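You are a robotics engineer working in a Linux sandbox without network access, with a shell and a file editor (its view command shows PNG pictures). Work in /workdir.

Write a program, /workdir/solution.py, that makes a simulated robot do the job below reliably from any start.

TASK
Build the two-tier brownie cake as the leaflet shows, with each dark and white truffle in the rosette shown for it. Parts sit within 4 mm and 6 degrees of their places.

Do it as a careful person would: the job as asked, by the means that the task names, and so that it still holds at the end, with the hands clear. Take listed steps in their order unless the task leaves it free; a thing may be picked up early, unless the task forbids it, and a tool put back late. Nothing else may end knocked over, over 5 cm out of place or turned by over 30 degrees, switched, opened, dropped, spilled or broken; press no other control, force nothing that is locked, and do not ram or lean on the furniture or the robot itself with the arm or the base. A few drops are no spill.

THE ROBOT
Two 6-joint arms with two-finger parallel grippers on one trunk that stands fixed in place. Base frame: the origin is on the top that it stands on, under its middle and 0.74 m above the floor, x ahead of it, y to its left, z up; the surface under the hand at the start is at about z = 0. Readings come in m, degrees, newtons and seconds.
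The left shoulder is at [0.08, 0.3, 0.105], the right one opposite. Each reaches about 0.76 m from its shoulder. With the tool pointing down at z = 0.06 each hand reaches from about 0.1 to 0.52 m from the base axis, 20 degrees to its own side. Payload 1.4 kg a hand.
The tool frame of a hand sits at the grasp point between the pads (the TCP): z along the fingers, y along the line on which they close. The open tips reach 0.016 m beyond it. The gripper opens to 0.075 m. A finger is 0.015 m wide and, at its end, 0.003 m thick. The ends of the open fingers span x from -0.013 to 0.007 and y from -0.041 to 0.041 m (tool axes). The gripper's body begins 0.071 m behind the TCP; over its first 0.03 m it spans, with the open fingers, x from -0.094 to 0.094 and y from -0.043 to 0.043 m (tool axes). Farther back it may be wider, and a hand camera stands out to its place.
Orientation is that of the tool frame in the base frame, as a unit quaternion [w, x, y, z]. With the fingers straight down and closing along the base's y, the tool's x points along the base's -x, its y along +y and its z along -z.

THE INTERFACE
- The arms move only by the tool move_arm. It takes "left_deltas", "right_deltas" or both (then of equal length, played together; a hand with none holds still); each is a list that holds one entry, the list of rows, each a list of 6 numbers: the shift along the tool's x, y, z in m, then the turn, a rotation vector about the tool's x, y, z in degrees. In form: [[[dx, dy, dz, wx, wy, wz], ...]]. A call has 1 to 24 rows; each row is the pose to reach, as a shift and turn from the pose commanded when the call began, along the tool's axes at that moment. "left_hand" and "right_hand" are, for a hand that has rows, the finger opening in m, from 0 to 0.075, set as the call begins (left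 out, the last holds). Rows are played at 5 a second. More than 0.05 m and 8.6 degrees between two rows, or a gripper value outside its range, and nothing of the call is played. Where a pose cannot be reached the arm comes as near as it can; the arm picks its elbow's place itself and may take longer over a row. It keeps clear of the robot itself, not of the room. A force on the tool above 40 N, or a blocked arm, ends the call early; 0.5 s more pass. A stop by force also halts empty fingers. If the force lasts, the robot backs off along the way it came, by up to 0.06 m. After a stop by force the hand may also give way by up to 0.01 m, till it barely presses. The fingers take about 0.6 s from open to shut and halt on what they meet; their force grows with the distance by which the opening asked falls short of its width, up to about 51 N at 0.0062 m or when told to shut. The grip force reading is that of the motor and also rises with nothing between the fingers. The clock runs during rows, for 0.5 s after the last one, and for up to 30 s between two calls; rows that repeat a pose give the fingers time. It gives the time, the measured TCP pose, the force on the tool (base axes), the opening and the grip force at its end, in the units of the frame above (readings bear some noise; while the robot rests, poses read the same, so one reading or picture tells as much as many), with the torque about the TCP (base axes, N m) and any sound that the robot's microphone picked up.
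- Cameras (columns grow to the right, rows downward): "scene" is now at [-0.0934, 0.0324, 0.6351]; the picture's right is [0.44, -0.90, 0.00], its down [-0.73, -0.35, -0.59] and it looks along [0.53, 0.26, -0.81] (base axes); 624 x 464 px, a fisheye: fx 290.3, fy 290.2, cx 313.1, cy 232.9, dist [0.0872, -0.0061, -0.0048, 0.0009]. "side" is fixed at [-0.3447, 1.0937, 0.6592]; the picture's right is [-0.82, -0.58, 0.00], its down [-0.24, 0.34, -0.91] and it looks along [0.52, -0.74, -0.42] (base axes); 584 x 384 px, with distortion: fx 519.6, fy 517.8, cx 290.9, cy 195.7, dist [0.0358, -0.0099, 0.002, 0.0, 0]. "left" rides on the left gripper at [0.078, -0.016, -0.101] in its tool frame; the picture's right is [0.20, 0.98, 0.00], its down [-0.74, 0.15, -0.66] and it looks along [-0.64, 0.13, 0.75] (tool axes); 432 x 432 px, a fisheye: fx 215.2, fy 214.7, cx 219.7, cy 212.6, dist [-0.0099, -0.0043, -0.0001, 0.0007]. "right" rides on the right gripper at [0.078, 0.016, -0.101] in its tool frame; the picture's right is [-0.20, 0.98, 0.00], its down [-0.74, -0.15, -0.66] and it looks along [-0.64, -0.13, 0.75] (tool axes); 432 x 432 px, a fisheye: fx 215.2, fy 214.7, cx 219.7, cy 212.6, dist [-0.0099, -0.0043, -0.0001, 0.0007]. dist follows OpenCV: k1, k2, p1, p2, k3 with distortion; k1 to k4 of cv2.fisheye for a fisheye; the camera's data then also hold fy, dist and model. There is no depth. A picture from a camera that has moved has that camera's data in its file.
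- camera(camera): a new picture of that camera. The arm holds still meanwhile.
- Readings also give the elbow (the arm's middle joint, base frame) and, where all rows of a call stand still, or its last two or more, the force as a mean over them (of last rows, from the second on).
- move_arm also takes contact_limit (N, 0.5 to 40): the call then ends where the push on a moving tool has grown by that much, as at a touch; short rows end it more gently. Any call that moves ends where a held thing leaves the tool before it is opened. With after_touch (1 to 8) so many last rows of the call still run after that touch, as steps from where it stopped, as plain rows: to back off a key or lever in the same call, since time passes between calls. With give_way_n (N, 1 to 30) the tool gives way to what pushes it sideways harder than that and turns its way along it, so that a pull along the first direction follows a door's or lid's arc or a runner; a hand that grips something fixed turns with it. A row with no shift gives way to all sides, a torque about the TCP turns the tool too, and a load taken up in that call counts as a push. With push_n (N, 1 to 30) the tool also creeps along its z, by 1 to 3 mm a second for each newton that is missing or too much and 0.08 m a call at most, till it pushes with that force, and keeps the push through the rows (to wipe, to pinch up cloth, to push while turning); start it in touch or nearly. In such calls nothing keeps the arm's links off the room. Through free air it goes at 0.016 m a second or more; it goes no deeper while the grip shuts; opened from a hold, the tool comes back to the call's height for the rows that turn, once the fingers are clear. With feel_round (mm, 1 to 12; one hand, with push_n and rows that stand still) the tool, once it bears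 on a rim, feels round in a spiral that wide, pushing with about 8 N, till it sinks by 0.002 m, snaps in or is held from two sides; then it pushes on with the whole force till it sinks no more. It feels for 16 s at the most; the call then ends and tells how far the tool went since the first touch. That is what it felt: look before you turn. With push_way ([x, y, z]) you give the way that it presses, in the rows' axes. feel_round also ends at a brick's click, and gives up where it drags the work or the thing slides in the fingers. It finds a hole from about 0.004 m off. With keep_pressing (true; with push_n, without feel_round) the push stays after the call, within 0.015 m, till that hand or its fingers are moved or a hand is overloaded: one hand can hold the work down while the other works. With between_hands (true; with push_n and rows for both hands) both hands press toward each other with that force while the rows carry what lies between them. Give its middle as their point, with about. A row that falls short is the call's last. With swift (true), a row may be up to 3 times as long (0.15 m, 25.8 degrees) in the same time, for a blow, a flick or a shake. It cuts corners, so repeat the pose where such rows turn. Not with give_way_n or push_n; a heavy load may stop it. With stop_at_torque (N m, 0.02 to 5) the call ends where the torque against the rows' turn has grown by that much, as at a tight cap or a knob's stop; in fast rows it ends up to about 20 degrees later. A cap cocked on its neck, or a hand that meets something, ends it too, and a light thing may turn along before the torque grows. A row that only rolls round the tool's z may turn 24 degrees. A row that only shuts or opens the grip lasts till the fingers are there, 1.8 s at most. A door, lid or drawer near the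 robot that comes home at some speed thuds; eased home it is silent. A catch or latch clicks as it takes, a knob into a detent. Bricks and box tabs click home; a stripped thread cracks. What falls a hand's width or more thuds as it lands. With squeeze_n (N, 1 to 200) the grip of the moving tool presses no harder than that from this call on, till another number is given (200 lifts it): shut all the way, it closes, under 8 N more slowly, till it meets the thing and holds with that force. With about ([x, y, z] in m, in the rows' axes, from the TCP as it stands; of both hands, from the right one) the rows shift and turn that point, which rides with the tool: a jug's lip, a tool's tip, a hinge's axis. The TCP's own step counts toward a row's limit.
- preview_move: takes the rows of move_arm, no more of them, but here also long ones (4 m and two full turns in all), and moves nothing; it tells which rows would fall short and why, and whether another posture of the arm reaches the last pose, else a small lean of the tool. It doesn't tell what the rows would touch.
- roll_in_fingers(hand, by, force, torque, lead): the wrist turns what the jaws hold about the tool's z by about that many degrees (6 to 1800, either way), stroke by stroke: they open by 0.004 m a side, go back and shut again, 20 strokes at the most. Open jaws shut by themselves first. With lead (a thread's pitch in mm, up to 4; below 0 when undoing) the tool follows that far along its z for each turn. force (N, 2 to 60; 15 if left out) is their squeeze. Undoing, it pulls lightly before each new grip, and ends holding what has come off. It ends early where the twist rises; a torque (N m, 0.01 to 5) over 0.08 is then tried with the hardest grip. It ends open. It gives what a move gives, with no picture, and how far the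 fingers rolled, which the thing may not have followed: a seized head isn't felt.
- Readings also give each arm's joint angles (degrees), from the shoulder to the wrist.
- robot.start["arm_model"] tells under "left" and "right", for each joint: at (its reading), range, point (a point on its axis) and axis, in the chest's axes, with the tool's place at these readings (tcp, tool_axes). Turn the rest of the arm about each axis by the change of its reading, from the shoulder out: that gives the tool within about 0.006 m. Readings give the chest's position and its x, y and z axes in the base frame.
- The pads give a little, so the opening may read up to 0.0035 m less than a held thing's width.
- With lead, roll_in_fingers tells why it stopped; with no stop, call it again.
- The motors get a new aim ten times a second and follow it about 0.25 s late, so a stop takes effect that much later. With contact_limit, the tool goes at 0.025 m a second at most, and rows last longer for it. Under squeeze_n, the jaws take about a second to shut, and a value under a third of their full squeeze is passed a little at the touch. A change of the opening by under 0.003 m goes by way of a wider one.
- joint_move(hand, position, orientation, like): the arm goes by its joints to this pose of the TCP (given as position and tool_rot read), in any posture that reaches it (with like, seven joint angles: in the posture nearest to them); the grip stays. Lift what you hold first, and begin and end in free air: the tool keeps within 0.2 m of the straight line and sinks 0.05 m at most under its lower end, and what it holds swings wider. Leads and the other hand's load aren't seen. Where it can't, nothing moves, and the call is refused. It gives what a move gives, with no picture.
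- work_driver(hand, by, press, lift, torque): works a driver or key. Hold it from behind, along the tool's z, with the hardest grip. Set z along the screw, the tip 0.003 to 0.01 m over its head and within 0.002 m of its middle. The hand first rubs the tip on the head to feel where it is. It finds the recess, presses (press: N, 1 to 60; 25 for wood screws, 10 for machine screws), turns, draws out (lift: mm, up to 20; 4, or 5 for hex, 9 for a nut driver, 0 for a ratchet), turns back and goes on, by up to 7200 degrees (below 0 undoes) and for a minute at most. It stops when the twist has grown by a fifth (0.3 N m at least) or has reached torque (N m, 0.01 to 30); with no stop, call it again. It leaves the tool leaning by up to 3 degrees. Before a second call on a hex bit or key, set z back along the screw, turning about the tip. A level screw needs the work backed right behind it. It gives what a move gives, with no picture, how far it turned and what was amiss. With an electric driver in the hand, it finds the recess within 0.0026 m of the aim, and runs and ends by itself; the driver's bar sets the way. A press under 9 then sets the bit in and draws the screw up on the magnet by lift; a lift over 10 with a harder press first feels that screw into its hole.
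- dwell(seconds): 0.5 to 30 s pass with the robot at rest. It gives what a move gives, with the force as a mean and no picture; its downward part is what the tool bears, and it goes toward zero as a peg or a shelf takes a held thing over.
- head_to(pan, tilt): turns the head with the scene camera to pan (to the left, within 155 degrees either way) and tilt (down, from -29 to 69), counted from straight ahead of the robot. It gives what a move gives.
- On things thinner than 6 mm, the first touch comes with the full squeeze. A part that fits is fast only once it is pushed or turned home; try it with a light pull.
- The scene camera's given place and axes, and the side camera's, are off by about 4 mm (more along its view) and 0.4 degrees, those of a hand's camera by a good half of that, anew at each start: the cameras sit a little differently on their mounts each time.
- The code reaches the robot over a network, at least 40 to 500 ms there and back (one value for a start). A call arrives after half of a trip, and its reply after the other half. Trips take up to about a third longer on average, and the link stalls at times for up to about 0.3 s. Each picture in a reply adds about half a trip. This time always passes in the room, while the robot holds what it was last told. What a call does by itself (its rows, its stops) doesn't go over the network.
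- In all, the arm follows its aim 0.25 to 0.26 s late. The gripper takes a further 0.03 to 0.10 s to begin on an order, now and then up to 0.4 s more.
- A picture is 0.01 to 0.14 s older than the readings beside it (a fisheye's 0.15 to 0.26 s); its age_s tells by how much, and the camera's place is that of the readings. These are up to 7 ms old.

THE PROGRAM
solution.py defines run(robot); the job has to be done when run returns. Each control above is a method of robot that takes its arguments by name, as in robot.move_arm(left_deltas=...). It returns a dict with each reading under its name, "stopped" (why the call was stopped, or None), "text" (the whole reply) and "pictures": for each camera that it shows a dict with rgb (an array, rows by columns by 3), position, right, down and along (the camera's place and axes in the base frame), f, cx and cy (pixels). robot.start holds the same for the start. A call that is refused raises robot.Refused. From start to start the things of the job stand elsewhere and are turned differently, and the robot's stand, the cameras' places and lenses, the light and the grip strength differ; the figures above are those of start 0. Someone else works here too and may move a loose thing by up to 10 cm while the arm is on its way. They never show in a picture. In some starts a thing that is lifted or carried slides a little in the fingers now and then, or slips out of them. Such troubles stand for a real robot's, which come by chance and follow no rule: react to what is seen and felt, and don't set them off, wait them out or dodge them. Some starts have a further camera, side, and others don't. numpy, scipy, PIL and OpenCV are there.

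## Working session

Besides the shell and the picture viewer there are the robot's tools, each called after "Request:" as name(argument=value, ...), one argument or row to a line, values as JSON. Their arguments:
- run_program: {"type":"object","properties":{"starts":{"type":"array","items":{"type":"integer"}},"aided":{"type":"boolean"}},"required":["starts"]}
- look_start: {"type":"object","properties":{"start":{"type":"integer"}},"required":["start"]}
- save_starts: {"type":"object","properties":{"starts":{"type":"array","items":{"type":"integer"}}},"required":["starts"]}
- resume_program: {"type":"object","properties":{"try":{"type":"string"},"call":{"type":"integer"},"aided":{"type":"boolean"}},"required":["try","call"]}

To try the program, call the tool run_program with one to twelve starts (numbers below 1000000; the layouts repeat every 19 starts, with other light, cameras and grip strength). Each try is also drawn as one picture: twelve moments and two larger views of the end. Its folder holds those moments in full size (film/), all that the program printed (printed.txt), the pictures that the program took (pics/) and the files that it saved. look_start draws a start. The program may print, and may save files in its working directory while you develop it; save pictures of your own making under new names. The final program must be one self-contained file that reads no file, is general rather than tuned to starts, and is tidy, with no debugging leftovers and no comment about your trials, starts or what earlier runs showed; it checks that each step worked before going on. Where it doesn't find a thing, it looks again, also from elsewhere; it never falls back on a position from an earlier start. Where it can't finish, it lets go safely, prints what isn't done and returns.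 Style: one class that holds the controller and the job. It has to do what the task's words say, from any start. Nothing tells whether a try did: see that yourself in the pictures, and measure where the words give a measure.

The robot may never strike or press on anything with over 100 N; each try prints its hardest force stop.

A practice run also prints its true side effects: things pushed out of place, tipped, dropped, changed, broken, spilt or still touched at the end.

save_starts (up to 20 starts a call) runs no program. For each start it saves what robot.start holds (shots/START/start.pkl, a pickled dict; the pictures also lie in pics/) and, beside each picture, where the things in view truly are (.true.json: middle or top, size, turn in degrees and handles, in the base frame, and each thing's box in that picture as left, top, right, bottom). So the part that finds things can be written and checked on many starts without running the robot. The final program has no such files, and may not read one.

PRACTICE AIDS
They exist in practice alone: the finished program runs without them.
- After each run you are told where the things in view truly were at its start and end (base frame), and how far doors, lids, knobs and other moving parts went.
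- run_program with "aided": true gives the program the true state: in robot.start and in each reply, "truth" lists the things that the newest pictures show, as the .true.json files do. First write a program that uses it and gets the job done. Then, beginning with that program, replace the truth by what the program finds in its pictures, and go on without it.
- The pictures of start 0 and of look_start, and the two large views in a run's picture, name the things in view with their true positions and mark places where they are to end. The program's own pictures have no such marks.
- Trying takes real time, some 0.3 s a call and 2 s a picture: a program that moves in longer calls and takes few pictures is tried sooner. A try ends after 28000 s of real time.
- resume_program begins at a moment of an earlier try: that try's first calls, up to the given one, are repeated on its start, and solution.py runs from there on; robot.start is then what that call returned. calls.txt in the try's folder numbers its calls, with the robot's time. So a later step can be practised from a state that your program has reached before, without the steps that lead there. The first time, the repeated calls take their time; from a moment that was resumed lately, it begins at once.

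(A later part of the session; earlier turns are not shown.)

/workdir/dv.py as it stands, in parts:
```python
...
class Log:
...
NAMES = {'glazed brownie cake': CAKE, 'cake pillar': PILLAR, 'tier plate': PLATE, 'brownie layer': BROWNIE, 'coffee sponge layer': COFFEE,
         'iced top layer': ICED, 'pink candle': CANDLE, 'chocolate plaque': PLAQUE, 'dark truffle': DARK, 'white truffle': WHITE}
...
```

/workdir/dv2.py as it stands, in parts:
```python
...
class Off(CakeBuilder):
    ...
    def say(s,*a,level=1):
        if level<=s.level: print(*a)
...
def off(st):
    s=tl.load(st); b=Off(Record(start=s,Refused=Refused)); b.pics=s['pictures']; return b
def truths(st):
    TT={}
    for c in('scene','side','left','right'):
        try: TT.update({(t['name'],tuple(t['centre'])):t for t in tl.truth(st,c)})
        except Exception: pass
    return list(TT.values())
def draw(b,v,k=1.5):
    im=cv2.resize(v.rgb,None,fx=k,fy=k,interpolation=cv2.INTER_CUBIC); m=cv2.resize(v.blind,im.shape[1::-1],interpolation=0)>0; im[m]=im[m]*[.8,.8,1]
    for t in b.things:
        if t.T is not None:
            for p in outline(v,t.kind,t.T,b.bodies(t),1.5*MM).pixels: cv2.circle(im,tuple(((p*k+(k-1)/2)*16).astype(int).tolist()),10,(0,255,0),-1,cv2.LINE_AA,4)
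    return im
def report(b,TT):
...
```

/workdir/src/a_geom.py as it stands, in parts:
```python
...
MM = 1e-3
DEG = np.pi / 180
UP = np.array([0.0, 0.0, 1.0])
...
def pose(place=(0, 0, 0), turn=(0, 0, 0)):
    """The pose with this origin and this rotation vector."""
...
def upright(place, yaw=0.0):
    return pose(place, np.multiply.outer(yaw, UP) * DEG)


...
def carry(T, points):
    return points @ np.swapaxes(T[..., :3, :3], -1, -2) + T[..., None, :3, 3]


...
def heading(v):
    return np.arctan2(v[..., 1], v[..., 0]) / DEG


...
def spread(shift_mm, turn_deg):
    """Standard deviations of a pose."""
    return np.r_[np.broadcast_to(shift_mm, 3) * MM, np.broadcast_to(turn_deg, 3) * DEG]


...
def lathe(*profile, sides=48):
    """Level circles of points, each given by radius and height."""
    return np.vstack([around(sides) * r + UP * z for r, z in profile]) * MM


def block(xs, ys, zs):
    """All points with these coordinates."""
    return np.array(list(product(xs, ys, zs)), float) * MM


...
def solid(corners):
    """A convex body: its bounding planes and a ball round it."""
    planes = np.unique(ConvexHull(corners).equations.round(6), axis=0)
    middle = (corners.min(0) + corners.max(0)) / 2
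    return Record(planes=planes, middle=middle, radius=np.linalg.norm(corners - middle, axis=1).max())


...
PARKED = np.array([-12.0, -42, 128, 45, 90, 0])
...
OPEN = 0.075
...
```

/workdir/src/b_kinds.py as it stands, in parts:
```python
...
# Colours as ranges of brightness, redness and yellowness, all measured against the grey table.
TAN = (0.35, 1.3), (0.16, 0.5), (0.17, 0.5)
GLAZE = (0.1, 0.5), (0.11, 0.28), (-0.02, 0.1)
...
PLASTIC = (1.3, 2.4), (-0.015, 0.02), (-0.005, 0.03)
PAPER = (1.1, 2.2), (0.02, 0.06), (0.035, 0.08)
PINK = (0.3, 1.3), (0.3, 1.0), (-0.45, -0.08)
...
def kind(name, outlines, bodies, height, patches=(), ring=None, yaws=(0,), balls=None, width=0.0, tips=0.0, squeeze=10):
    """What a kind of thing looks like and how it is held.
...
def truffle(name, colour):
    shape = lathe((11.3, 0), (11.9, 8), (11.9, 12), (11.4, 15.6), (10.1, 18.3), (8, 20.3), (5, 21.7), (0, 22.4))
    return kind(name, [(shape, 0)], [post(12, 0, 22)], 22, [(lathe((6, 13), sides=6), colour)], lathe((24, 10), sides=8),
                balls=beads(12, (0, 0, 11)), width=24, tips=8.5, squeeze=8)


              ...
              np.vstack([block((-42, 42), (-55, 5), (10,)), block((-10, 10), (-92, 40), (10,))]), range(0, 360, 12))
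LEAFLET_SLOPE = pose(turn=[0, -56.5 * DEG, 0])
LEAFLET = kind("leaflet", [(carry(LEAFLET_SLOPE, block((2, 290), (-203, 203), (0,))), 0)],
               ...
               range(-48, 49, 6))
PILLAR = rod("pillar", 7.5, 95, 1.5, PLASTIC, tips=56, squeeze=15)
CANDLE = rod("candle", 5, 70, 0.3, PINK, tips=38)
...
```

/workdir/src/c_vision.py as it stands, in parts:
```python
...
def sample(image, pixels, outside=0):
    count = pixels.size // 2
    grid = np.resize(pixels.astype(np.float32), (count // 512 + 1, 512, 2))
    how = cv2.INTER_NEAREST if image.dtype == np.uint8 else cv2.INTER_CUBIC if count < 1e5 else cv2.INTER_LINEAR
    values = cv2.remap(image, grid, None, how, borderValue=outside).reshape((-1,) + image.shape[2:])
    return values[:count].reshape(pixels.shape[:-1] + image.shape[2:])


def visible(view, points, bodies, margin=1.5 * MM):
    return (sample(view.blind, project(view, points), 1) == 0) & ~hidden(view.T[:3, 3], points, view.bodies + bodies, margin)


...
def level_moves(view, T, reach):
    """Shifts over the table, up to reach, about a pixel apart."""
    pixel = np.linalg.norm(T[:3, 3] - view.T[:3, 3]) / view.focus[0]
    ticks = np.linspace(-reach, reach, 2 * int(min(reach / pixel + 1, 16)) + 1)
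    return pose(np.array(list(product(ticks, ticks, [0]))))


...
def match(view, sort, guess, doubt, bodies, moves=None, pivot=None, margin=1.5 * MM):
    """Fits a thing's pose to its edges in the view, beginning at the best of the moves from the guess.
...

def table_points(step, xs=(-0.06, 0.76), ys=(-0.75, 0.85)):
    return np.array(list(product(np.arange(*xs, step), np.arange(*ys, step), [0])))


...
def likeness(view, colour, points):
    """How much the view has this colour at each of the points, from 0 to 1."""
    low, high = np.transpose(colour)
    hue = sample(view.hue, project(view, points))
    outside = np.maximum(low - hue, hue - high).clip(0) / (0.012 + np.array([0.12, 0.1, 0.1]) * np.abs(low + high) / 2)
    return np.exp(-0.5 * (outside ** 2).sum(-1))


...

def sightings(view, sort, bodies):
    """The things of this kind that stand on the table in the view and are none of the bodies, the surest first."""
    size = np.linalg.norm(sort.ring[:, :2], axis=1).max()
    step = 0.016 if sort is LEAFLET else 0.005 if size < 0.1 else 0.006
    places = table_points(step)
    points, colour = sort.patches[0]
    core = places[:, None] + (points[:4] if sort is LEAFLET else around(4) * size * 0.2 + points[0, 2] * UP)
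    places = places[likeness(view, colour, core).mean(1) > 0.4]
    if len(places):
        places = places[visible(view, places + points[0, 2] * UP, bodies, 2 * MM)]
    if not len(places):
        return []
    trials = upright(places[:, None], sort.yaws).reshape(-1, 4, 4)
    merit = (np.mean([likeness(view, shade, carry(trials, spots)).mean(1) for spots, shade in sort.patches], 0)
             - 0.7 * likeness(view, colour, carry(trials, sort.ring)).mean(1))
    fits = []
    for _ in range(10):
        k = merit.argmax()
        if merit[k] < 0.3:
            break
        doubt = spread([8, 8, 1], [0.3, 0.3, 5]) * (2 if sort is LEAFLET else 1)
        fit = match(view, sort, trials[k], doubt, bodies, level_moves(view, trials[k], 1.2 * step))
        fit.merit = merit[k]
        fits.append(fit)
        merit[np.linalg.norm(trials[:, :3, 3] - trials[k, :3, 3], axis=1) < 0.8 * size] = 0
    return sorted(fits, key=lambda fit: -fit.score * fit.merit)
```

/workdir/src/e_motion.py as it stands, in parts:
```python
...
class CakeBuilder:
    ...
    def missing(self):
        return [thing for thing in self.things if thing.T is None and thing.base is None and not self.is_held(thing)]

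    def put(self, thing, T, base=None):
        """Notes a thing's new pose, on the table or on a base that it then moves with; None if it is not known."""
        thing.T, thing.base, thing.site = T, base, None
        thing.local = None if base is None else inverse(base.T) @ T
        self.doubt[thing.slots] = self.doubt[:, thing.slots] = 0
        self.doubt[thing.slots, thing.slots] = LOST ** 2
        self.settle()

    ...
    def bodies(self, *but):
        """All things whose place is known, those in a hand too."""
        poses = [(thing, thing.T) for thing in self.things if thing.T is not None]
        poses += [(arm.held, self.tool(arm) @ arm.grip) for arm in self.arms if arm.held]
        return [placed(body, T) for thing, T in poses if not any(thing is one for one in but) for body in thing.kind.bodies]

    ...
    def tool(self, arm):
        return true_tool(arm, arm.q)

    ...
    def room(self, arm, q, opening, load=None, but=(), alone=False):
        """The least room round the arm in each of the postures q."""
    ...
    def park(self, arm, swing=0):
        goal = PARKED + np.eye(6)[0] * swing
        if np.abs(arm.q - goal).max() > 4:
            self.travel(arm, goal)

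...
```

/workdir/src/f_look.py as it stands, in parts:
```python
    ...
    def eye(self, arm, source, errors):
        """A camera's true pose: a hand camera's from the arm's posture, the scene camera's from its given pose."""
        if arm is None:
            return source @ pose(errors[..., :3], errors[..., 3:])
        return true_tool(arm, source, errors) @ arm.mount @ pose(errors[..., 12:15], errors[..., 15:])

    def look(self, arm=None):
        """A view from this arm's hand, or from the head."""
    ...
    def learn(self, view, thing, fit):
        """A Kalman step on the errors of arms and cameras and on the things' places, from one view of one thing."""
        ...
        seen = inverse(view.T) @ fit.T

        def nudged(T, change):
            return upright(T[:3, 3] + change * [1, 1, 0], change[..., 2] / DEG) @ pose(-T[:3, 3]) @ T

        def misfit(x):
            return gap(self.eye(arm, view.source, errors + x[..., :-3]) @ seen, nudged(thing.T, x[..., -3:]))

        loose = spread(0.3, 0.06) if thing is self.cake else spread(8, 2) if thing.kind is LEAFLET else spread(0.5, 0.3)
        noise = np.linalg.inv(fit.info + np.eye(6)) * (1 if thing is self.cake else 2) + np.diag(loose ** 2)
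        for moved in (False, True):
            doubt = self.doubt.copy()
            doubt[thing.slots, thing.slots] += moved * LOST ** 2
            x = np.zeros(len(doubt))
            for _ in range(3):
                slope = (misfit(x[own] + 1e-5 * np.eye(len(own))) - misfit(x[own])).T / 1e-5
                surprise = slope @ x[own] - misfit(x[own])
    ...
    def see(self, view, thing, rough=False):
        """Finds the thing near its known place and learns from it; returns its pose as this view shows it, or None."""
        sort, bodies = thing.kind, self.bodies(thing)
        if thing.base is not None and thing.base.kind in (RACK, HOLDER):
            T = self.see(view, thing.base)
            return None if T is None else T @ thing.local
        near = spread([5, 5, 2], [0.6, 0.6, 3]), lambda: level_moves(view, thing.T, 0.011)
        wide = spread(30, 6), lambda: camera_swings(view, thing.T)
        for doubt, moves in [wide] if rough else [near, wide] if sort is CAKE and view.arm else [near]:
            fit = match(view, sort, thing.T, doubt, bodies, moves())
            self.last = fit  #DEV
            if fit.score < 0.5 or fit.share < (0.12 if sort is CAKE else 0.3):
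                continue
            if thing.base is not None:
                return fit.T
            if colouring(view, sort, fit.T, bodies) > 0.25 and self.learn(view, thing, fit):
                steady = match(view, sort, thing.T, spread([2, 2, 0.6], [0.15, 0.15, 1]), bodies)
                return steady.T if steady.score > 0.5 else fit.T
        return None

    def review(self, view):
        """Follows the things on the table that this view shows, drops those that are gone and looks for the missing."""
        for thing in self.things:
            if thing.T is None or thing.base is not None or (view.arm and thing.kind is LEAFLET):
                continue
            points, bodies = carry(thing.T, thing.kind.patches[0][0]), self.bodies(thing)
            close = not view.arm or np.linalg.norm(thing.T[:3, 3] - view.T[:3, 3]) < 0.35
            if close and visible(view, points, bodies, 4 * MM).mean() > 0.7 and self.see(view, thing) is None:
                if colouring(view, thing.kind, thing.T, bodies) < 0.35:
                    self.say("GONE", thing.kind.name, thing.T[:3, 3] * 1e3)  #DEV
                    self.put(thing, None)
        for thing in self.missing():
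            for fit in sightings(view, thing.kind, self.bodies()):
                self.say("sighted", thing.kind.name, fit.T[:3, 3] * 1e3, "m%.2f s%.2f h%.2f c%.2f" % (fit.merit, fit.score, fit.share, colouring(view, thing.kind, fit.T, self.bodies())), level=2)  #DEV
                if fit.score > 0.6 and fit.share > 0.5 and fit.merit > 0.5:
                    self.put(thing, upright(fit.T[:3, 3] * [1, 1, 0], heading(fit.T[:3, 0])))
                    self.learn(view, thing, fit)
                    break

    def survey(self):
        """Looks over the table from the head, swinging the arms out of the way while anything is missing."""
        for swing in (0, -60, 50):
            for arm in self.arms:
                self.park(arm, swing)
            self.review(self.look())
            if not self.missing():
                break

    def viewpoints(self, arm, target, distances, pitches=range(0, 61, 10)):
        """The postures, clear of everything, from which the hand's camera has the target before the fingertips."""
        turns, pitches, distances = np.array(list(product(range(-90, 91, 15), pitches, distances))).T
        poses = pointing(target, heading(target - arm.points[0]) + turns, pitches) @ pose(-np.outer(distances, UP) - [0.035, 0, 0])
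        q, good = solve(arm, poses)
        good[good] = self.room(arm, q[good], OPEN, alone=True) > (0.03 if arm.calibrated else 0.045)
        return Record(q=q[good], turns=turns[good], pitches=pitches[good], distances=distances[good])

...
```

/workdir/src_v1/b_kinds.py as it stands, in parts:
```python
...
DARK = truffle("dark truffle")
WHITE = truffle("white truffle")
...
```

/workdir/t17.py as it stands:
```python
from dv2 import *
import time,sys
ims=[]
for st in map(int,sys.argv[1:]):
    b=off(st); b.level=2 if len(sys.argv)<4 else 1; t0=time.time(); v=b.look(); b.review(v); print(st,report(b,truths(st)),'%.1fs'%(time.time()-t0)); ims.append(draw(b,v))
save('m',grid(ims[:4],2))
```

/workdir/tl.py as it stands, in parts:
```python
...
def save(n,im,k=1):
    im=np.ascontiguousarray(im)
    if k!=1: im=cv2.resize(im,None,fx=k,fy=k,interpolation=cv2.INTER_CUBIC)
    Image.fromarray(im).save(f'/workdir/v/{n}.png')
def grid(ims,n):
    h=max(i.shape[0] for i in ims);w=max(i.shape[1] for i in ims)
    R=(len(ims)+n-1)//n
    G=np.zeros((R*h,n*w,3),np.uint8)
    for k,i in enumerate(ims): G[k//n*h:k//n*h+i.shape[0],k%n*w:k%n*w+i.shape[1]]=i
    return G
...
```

View /workdir/v/m.png

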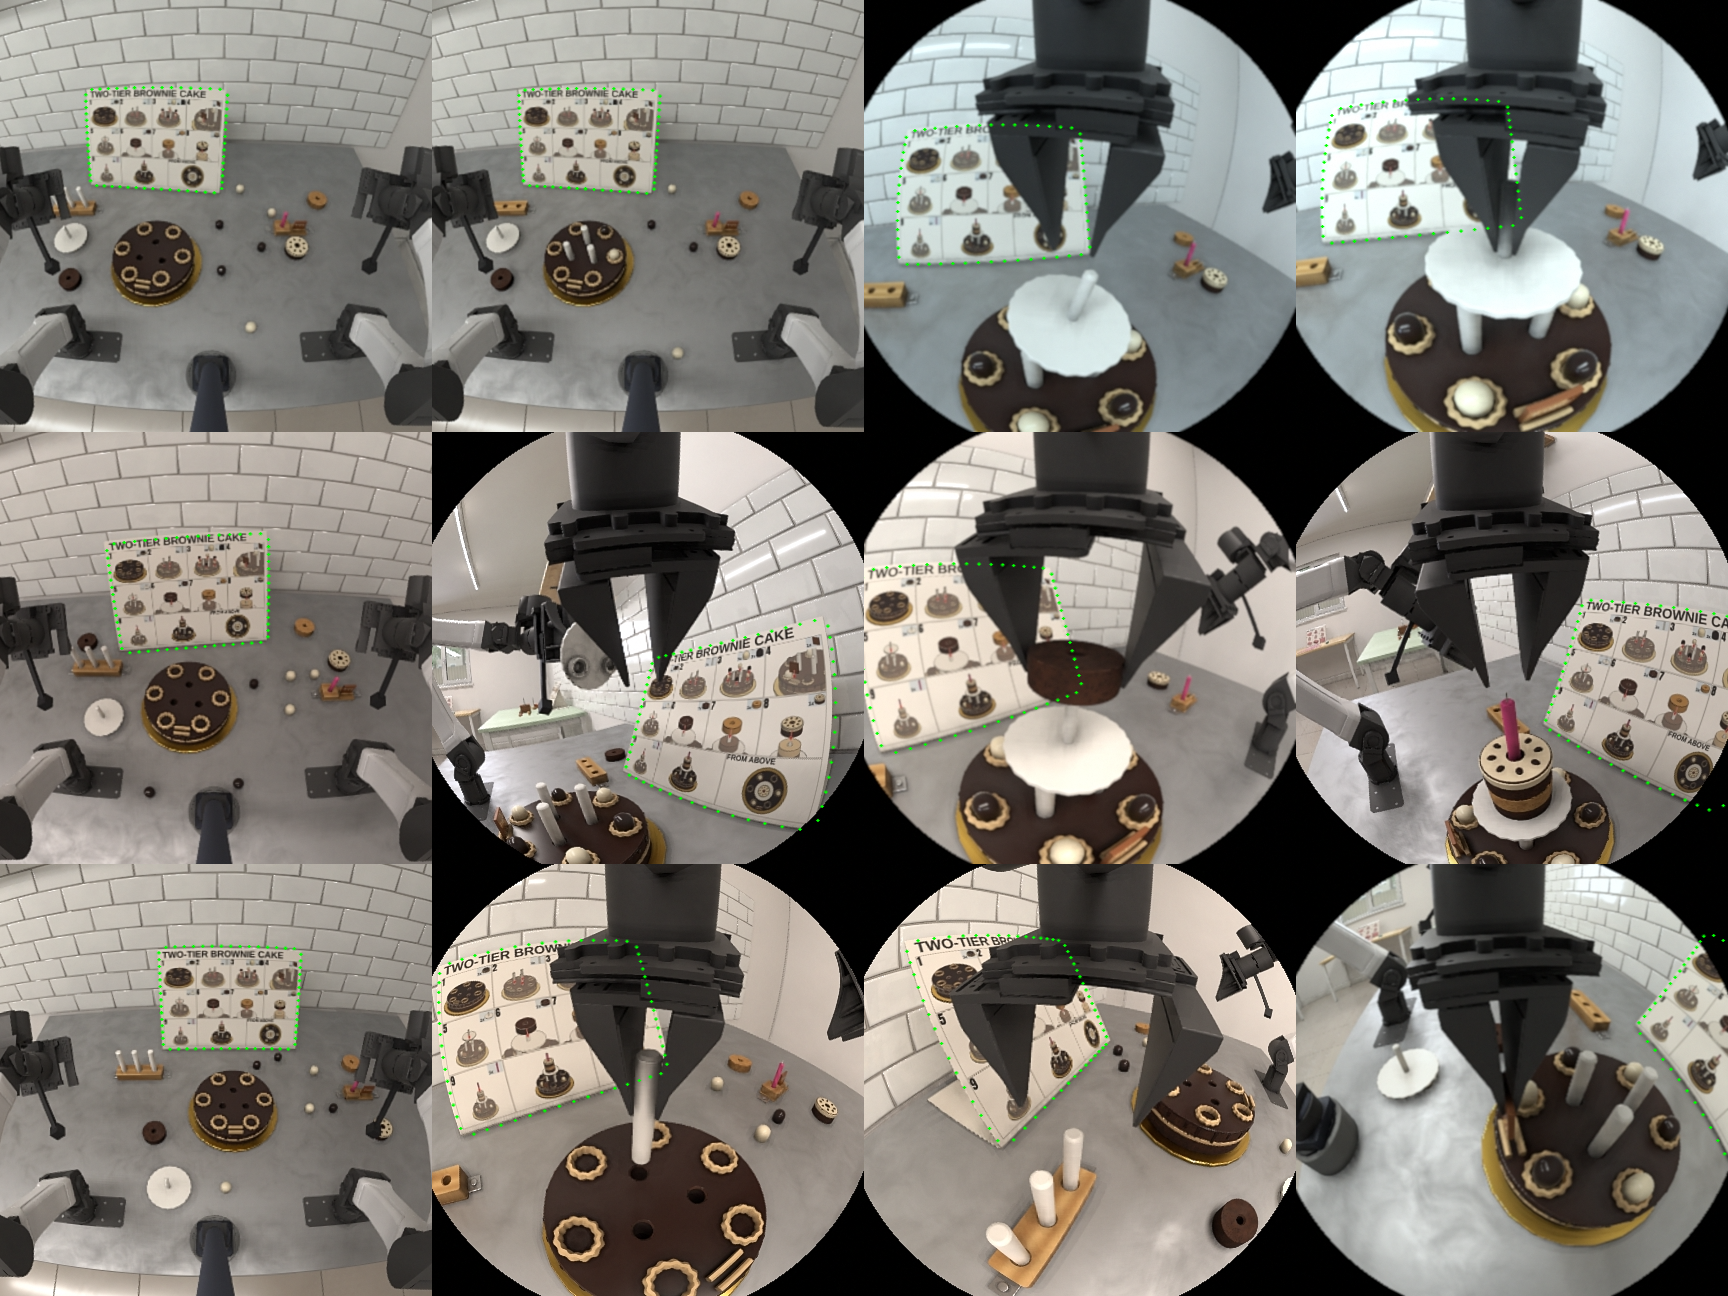

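```bash
cd /workdir && python - <<'E'
s=open('src/b_kinds.py').read()
a=s.index('LEAFLET_SLOPE ='); b=s.index('PILLAR = rod')
s=s[:a]+'''SLOPE = pose(turn=[0, -60 * DEG, 0])
LEAFLET = kind("leaflet", [(carry(SLOPE, block((2, 303), (-210, 210), (0,))), 0)],
               [solid(np.vstack([block((0, 200), (-210, 210), (0,)), block((152,), (-210, 210), (263,))]))], 263,
               [(carry(SLOPE, np.vstack([block((18, 280), (-130, 0, 130), (0,)), block((18, 90, 180, 280), (-194, 194), (0,))])), PRINT)],
               carry(SLOPE, np.vstack([block((-18, 325), (-170, -60, 60, 170), (0,)), block((20, 130, 240), (-230, 230), (0,))])),
               range(-48, 49, 4))
'''+s[b:]
s=s.replace("PAPER = (1.1, 2.2), (0.02, 0.06), (0.035, 0.08)","PRINT = (0.7, 2.2), (0.025, 0.07), (0.035, 0.08)")
s=s.replace("[(lathe((6, 13), sides=6), colour)], lathe((24, 10), sides=8)","[(lathe((8.5, 11), sides=8), colour)], lathe((21, 11), sides=8)")
open('src/b_kinds.py','w').write(s)
s=open('src/c_vision.py').read()
s=s.replace("xs=(-0.06, 0.76)","xs=(-0.06, 0.7)")
s=s.replace("points[:4] if sort is LEAFLET","points[:6] if sort is LEAFLET")
s=s.replace("step = 0.016 if sort is LEAFLET else 0.005 if size < 0.1 else 0.006","step = 0.012 if sort is LEAFLET else 0.004 if size < 0.03 else 0.006")
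s=s.replace("level_moves(view, trials[k], 1.2 * step))","level_moves(view, trials[k], step))")
open('src/c_vision.py','w').write(s)
E
python t17.py $(seq 0 38)
```

```text
0  8 -pilla -tier  -coffe 10 -brown 14 10 10 10 10 9 - - - 10 10 1.7s
1  -leafl 4 -pilla 8 6 3 BAD-brown(447,0) BAD-white(143,0) 4 5 3 6 2 - - - 3 3 1.9s
2  -leafl -cake -pilla 4 1 0 5 6 0 5 1 10 -dark  - - - 0 1 1.4s
3  4 -pilla 4 BAD-coffe(596,0) 3 -brown 1 2 4 4 4 -dark  - - - 3 3 1.9s
4  5 -pilla -tier  3 6 6 6 4 10 5 9 5 - - - 4 3 1.7s
5  6 -pilla -tier  6 8 -brown 9 5 8 7 9 6 - - - 5 5 1.8s
6  -leafl 8 7 8 6 -brown 4 6 4 7 5 8 8 8 8 8 8 2.2s
7  1 3 4 3 -brown 3 4 1 4 14 3 2 2 3 3 4 1.9s
8  8 -tier  11 11 9 13 11 16 10 9 11 8 8 8 11 10 1.9s
9  2 4 -coffe -iced  3 15 5 9 5 1 4 2 2 2 12 BAD-plaqu(17,-9) 1.8s
10  -leafl 3 -pilla -tier  3 2 2 9 4 4 3 9 4 - - - 3 3 1.8s
11  -leafl 9 -pilla 8 7 7 -brown 2 8 3 8 6 7 - - - 7 8 1.9s
12  9 -tier  11 13 8 18 12 10 13 19 13 9 9 9 12 10 1.6s
13  3 -pilla 2 4 6 -brown 4 4 10 1 5 1 - - - 2 3 1.8s
14  3 4 5 9 7 15 7 4 7 5 7 7 7 7 6 6 2.1s
15  9 -pilla -tier  10 13 -brown 13 12 9 11 13 10 - - - 11 11 1.5s
16  5 5 -coffe 4 -brown 6 5 12 4 6 4 6 6 6 5 5 1.9s
17  6 -pilla -tier  5 4 -brown 4 5 7 4 7 4 - - - 4 6 1.8s
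18  4 -pilla -tier  5 7 5 10 5 1 6 14 5 - - - 5 3 2.0s
19  5 -pilla -tier  -coffe 3 -brown 6 4 7 2 7 3 - - - 3 3 1.8s
20  2 -pilla -tier  1 1 -brown 6 0 5 1 4 0 - - - 1 1 1.8s
21  -leafl -cake -pilla 10 13 8 13 17 6 16 12 8 -dark  - - - 9 8 1.6s
22  6 -pilla 8 -coffe 3 -brown 1 3 3 5 11 -dark  - - - 4 4 1.8s
23  2 -pilla -tier  2 3 2 6 2 10 2 7 2 - - - 2 3 1.7s
24  4 -pilla -tier  6 9 -brown 7 6 7 6 6 6 - - - 6 6 1.6s
25  -leafl 7 4 8 6 -brown BAD-white(219,0) 4 5 6 4 4 6 5 5 7 8 2.0s
26  -leafl 5 6 4 5 -brown BAD-white(216,0) 4 7 4 11 4 6 6 6 5 5 1.9s
27  8 -tier  8 9 -brown 12 9 15 8 15 10 9 10 10 9 8 1.9s
28  2 0 -coffe -iced  0 5 2 9 2 5 2 1 2 2 2 3 2.0s
29  3 -pilla -tier  2 3 4 11 3 13 4 2 4 - - - 3 2 1.8s
30  -leafl 5 -pilla 4 6 7 BAD-brown(440,0) 10 9 13 7 BAD-white(477,0) -dark  - - - 7 7 2.0s
31  6 -tier  7 8 -brown 14 8 12 8 4 9 8 8 8 8 8 2.0s
32  4 -pilla 1 3 1 -brown 4 2 3 3 7 1 - - - 2 2 1.9s
33  2 3 2 3 1 13 2 8 1 1 2 2 2 2 1 1 1.9s
34  0 -pilla -tier  2 6 -brown 10 2 10 2 13 3 - - - 2 2 2.0s
35  -leafl 2 4 -coffe 4 -brown BAD-white(204,0) 4 9 3 15 4 4 4 4 3 3 2.1s
36  5 -pilla -tier  7 8 -brown 20 9 20 6 5 8 - - - 8 7 1.9s
37  8 -tier  10 14 8 18 11 BAD-white(22,0) 10 20 11 4 5 14 11 12 2.0s
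38  1 -pilla -tier  -coffe 5 -brown 13 3 7 3 15 3 - - - 2 3 1.7s
```

```bash
cd /workdir && cat >> dv2.py <<'E'
def logged(b,L,i):
    d=L.views[i]; c=L.calls[i-1]
    for a,x in zip(b.arms,c['arms']): a.q=x['q']; a.errors=x['errors']; a.width=[k['reply'][a.name+'_grip_width'] for k in L.calls[:i] if a.name+'_grip_width' in k['reply']][-1]
    G=d['T'] if d['arm'] else d['source']; name=d['arm'] or 'scene'
    b.pics={name:dict(rgb=d['rgb'],f=d['focus'][0],fy=d['focus'][1],cx=d['centre'][0],cy=d['centre'][1],dist=list(d['bend'][3::-1]),position=G[:3,3],right=G[:3,0],down=G[:3,1],along=G[:3,2])}
    if not d['arm']: return b.look()
    a=b.arms[d['arm']=='right']; a.mount=d['mount']; keep=b.locate; b.locate=lambda *x:None; a.q=d['source']; v=b.look(a); b.locate=keep; return v
E
cat > t19.py <<'E'
from dv2 import *
ims=[]
for r,st in ((9,0),(9,12),(9,14),(10,0),(10,6),(10,9),(13,0),(13,6),(13,9),(12,3)):
    try: L=Log(r,st); i=[i for i,v in L.views.items() if v['arm'] is None][0]
    except Exception as e: continue
    b=off(st); b.level=1; v=logged(b,L,i); b.review(v); print(r,st,report(b,truths(st)))
    if r==13 and st!=6: ims.append(draw(b,v))
# coverage
pic=b.pics; G=table_points(.01,(-.06,.7),(-.75,.85))+[0,0,.01]; cov=[]
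for sw in (0,-60,50):
    for a in b.arms: a.q=PARKED+np.eye(6)[0]*sw; a.errors*=0
    v=b.look(); cov.append(visible(v,G,[]).reshape(76,160)); print(sw,b.room(b.arms[0],b.arms[0].q,OPEN),b.tool(b.arms[0])[:3,3])
m=cv2.resize(np.dstack(cov)[::-1,::-1].astype(np.uint8)*255,None,fx=5.8,fy=5.8,interpolation=0)
for st in range(19):
    for t in truths(st): x,y=t['centre'][:2]; cv2.circle(m,(int((.85-y)*580),int((.7-x)*580)),3,(128,128,128),-1)
save('m',grid(ims+[m],2))
E
python t19.py
```

```text
9 0  7 -pilla 8 10 10 6 18 9 17 8 11 9 - - - 9 9
9 12  9 13 11 12 8 20 13 16 12 9 13 12 11 11 12 11
9 14  3 -pilla -tier  5 8 6 15 6 4 6 3 7 - - - 6 5
10 0  7 -pilla 8 10 10 6 18 9 11 8 17 9 - - - 9 9
10 6  8 6 6 5 7 4 6 8 6 8 7 7 7 8 6 6
10 9  4 6 -coffe -iced  4 16 7 11 6 4 7 4 4 4 7 5
13 0  7 -pilla 8 11 10 7 18 10 18 9 11 10 - - - 9 8
13 6  8 6 7 6 8 5 7 5 6 9 7 7 7 7 7 7
13 9  3 5 -coffe -iced  4 18 6 10 6 15 6 3 3 3 6 5
12 3  6 6 7 4 6 2 4 2 4 7 4 6 6 6 4 4
0 0.05 [0.288 0.349 0.181]
-60 0.05 [0.132 0.522 0.181]
50 0.05 [0.243 0.157 0.181]
```

View /workdir/v/m.png

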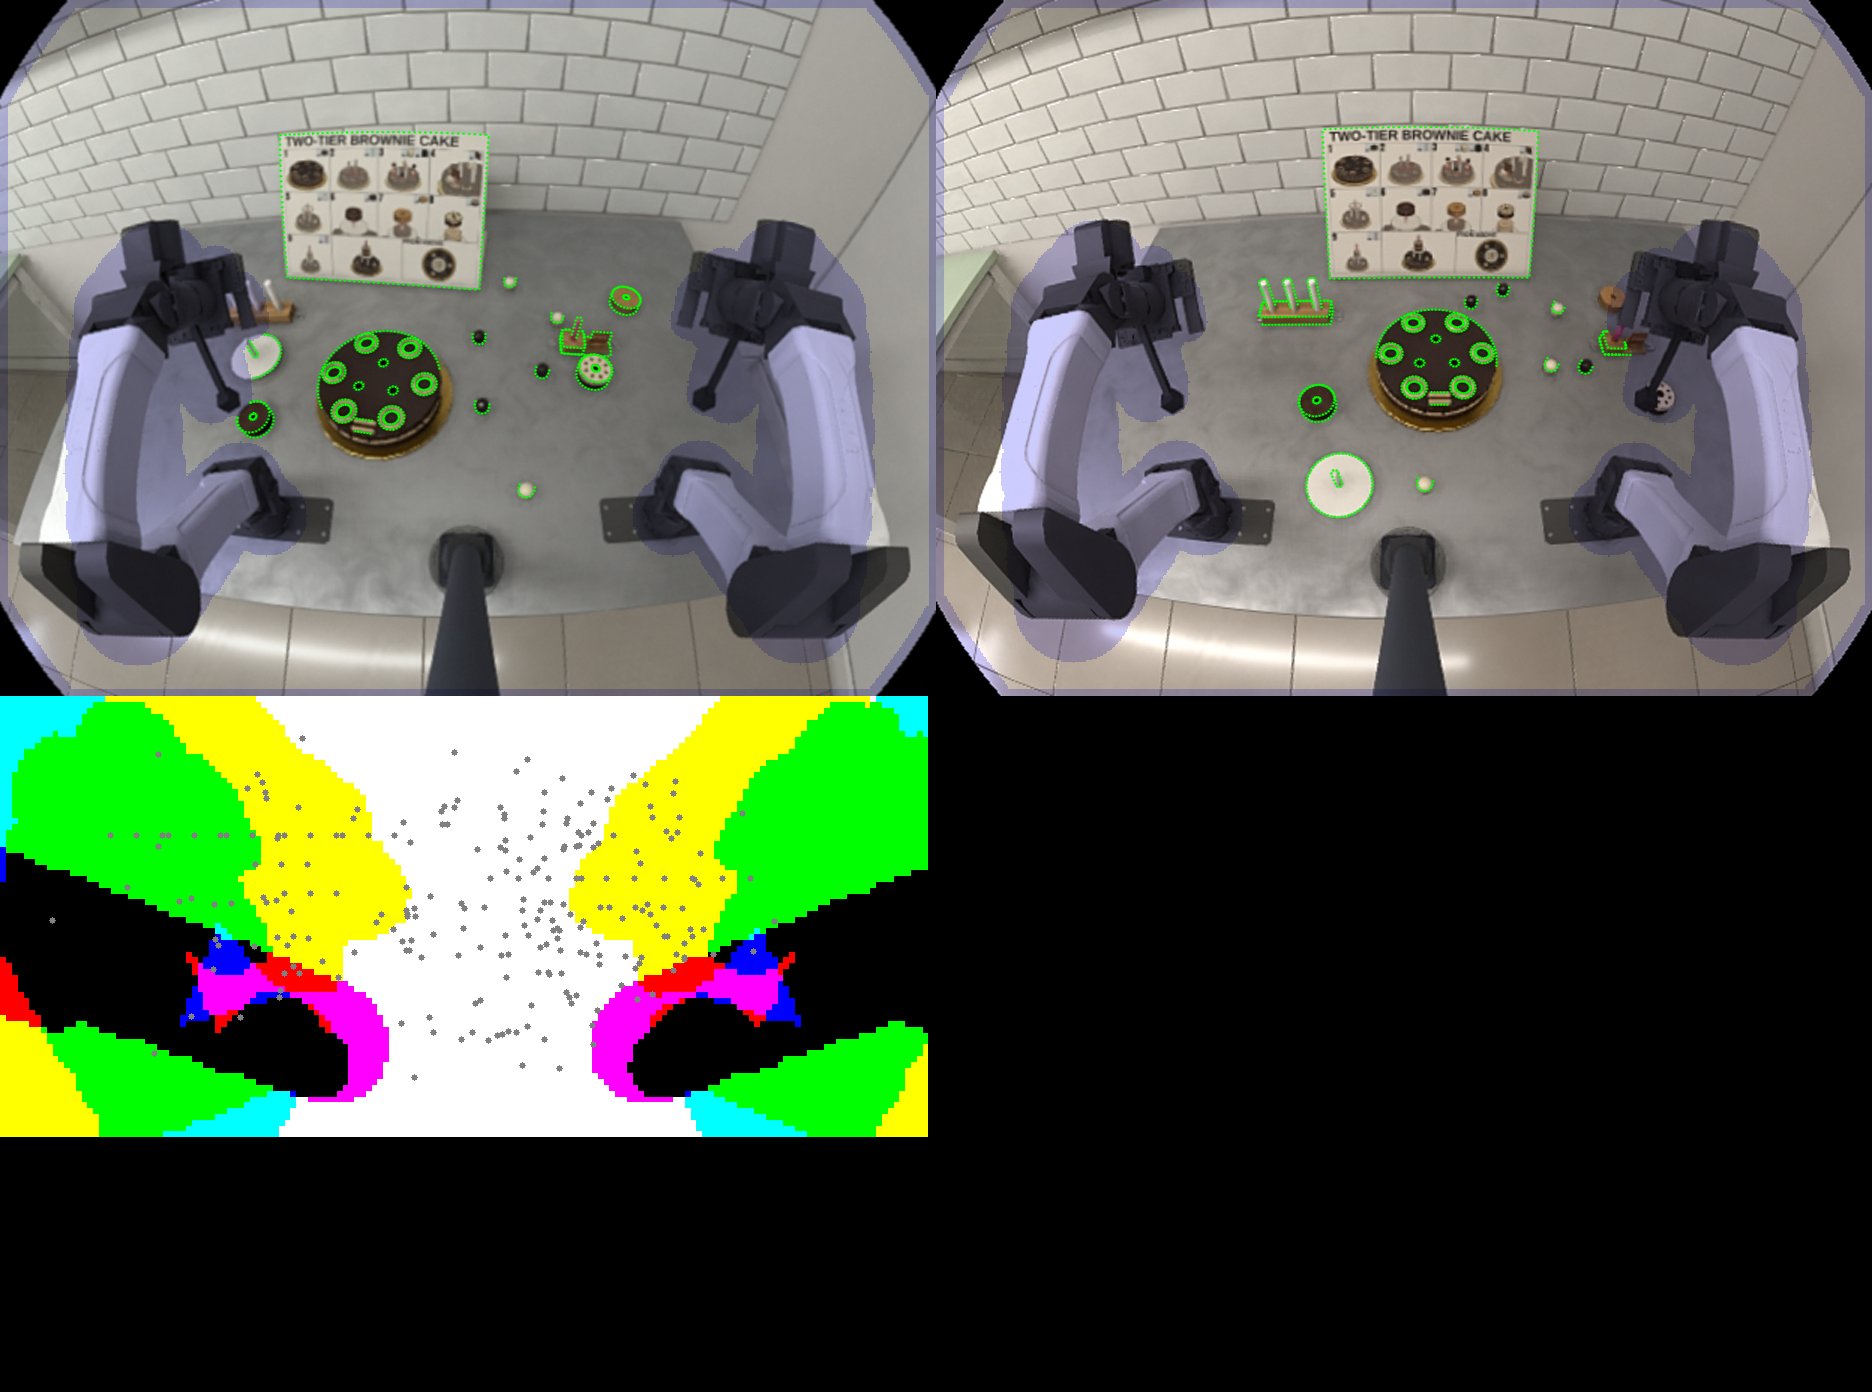

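```bash
cd /workdir && for w in 4 10 20; do sed -i -E "s/shade \*\* 2 \+ [0-9]+ \* tint/shade ** 2 + $w * tint/" src/c_vision.py; python - <<'E'
from dv2 import *
E=[]
for r,st in ((9,0),(9,12),(9,14),(10,6),(10,9),(13,0),(13,9),(12,3)):
    L=Log(r,st); i=[i for i,v in L.views.items() if v['arm'] is None][0]
    b=off(st); v=logged(b,L,i); b.review(v); TT=truths(st)
    def err(k): return np.array([min((t.T[:2,3]-x['centre'][:2] for x in TT if NAMES.get(x['name']) is k),key=np.linalg.norm) for t in b.things if t.kind is k and t.T is not None])*1e3
    E+=list(np.linalg.norm(err(WHITE)-err(DARK).mean(0),axis=1))
print(np.sort(E).round())
E
done
```

```text
[ 2.  3.  4.  4.  4.  5.  5.  5.  5.  5.  6.  6.  7.  8.  9. 10. 10. 11. 11. 11. 11. 11. 13. 13.]
[ 2.  2.  3.  3.  4.  4.  4.  4.  4.  5.  5.  5.  5.  6.  6.  7.  8.  9. 10. 10. 10. 11. 11. 11.]
[   2.    2.    3.    3.    4.    4.    4.    4.    4.    5.    5.    5.    6.    6.    7.    7.    9.    9.   10.   10.  965. 1039.]
```

```bash
cd /workdir && sed -i -E "s/shade \*\* 2 \+ [0-9]+ \* tint/shade ** 2 + 8 * tint/" src/c_vision.py && python - <<'E'
s=open('src/b_kinds.py').read()
s=s.replace("TAN = (0.35","GREY = (0.3, 2.0), (-0.025, 0.005), (-0.025, 0.01)\nTAN = (0.35")
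open('src/b_kinds.py','w').write(s)
s=open('src/c_vision.py').read()
a=s.index('    fits = []\n')
s=s[:a]+'''    merit *= likeness(view, GREY, carry(trials, sort.ring)).mean(1) > 0.35
    fits = []
    while merit.max() > 0.5 and len(fits) < 8:
        k = merit.argmax()
        doubt = spread([8, 8, 1], [0.3, 0.3, 5]) * (2 if sort is LEAFLET else 1)
        fits.append(match(view, sort, trials[k], doubt, bodies, level_moves(view, trials[k], step)))
        fits[-1].merit = merit[k]
        merit[np.linalg.norm(trials[:, :3, 3] - trials[k, :3, 3], axis=1) < 0.8 * size] = 0
    if DEBUG: print(sort.name, [(fit.T[:2, 3].round(3), round(fit.merit, 2), round(fit.score, 2), round(fit.share, 2)) for fit in fits])  #DEV
    fits = [fit for fit in fits if fit.score > (0.35 if sort is LEAFLET else 0.6) and fit.share > 0.5]
    return max(fits, key=lambda fit: fit.score * fit.merit, default=None)
DEBUG = 0  #DEV

'''
s=s.replace('''def sightings(view, sort, bodies):
    """The things of this kind that stand on the table in the view and are none of the bodies, the surest first."""''','''def sighting(view, sort, bodies):
    """The best fit of a thing of this kind that stands on the table and is none of the bodies, or None."""''')
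s=s.replace('''    if len(places):
        places = places[visible(view, places + points[0, 2] * UP, bodies, 2 * MM)]
    if not len(places):
        return []
''','''    places = places[visible(view, places + points[0, 2] * UP, bodies, 2 * MM)]
    if not len(places):
        return None
''')
s=s.replace("grid = np.resize(pixels.astype(np.float32), (count // 512 + 1, 512, 2))","grid = np.resize(pixels.astype(np.float32), (count // 512 + 1, 512, 2))")
open('src/c_vision.py','w').write(s)
s=open('src/f_look.py').read()
a=s.index('        for thing in self.missing():'); b=s.index('    def viewpoints(')
s=s[:a]+'''        for thing in self.missing():
            fit = sighting(view, thing.kind, self.bodies()) if thing.kind.ring is not None else None
            if fit:
                self.say("found", thing.kind.name, fit.T[:3, 3] * 1e3, "m%.2f s%.2f h%.2f" % (fit.merit, fit.score, fit.share), level=2)  #DEV
                self.put(thing, upright(fit.T[:3, 3] * [1, 1, 0], heading(fit.T[:3, 0])))
                self.learn(view, thing, fit)

    def survey(self):
        """Looks over the table from the head, and from the hands, swinging the arms about while anything is missing."""
        ready = [arm for arm in self.arms if arm.calibrated]
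        for swing in (0, -60, -95, -30, 50) if ready else (0, -60):
            for arm in self.arms:
                self.park(arm, swing)
            for arm in [None] + ready:
                self.review(self.look(arm))
                if not self.missing():
                    return

'''+s[b:]
s=s.replace("loose = spread(0.3, 0.06) if thing is self.cake else spread(8, 2) if thing.kind is LEAFLET else spread(0.5, 0.3)",
"loose = spread(0.3, 0.06) if thing is self.cake else spread(8, 2) if thing.kind is LEAFLET else spread(0.5 if arm else 3, 0.3)")
s=s.replace("level_moves(view, thing.T, 0.011)","level_moves(view, thing.T, 0.013)")
open('src/f_look.py','w').write(s)
E
python t17.py $(seq 0 38) | grep -E "BAD|leafl"; python t19.py
```

```text
1  -leafl 4 -pilla 8 6 3 -brown 5 4 6 3 7 2 - - - 3 3 1.4s
2  -leafl -cake -pilla 4 1 0 5 6 1 5 1 1 -dark  - - - 0 0 1.0s
3  4 -pilla 4 BAD-coffe(593,0) 3 -brown 1 2 4 4 4 -dark  - - - 3 3 1.4s
10  -leafl 3 -pilla -tier  3 2 2 9 4 9 3 3 4 - - - 3 4 1.3s
11  -leafl 9 -pilla 8 7 7 -brown 2 8 3 8 6 7 - - - 7 7 1.4s
21  -leafl -cake -pilla 10 13 8 13 17 6 15 12 8 -dark  - - - 9 9 1.2s
35  -leafl 2 4 -coffe 4 -brown 9 4 1 3 2 4 4 4 4 3 4 1.6s
9 0  7 -pilla 8 10 10 6 18 9 17 8 11 9 - - - 9 9
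9 12  9 13 11 12 8 15 12 11 12 9 13 12 12 12 13 13
9 14  3 -pilla -tier  5 8 6 15 6 4 6 3 7 - - - 6 6
10 0  7 -pilla 8 10 10 6 18 9 17 8 11 9 - - - 9 9
10 6  8 6 6 5 7 3 6 8 7 5 6 7 7 8 6 6
10 9  4 6 -coffe -iced  4 16 7 11 6 4 7 4 4 3 7 6
13 0  7 -pilla 8 10 10 6 18 10 11 9 18 10 - - - 10 8
13 6  8 6 7 6 8 5 7 4 6 9 8 7 7 8 7 7
13 9  3 5 -coffe -iced  4 15 6 4 5 4 6 3 3 3 7 6
12 3  6 6 7 4 6 1 4 2 4 7 4 6 6 7 4 4
0 0.05 [0.288 0.349 0.181]
-60 0.05 [0.132 0.522 0.181]
50 0.05 [0.243 0.157 0.181]
```

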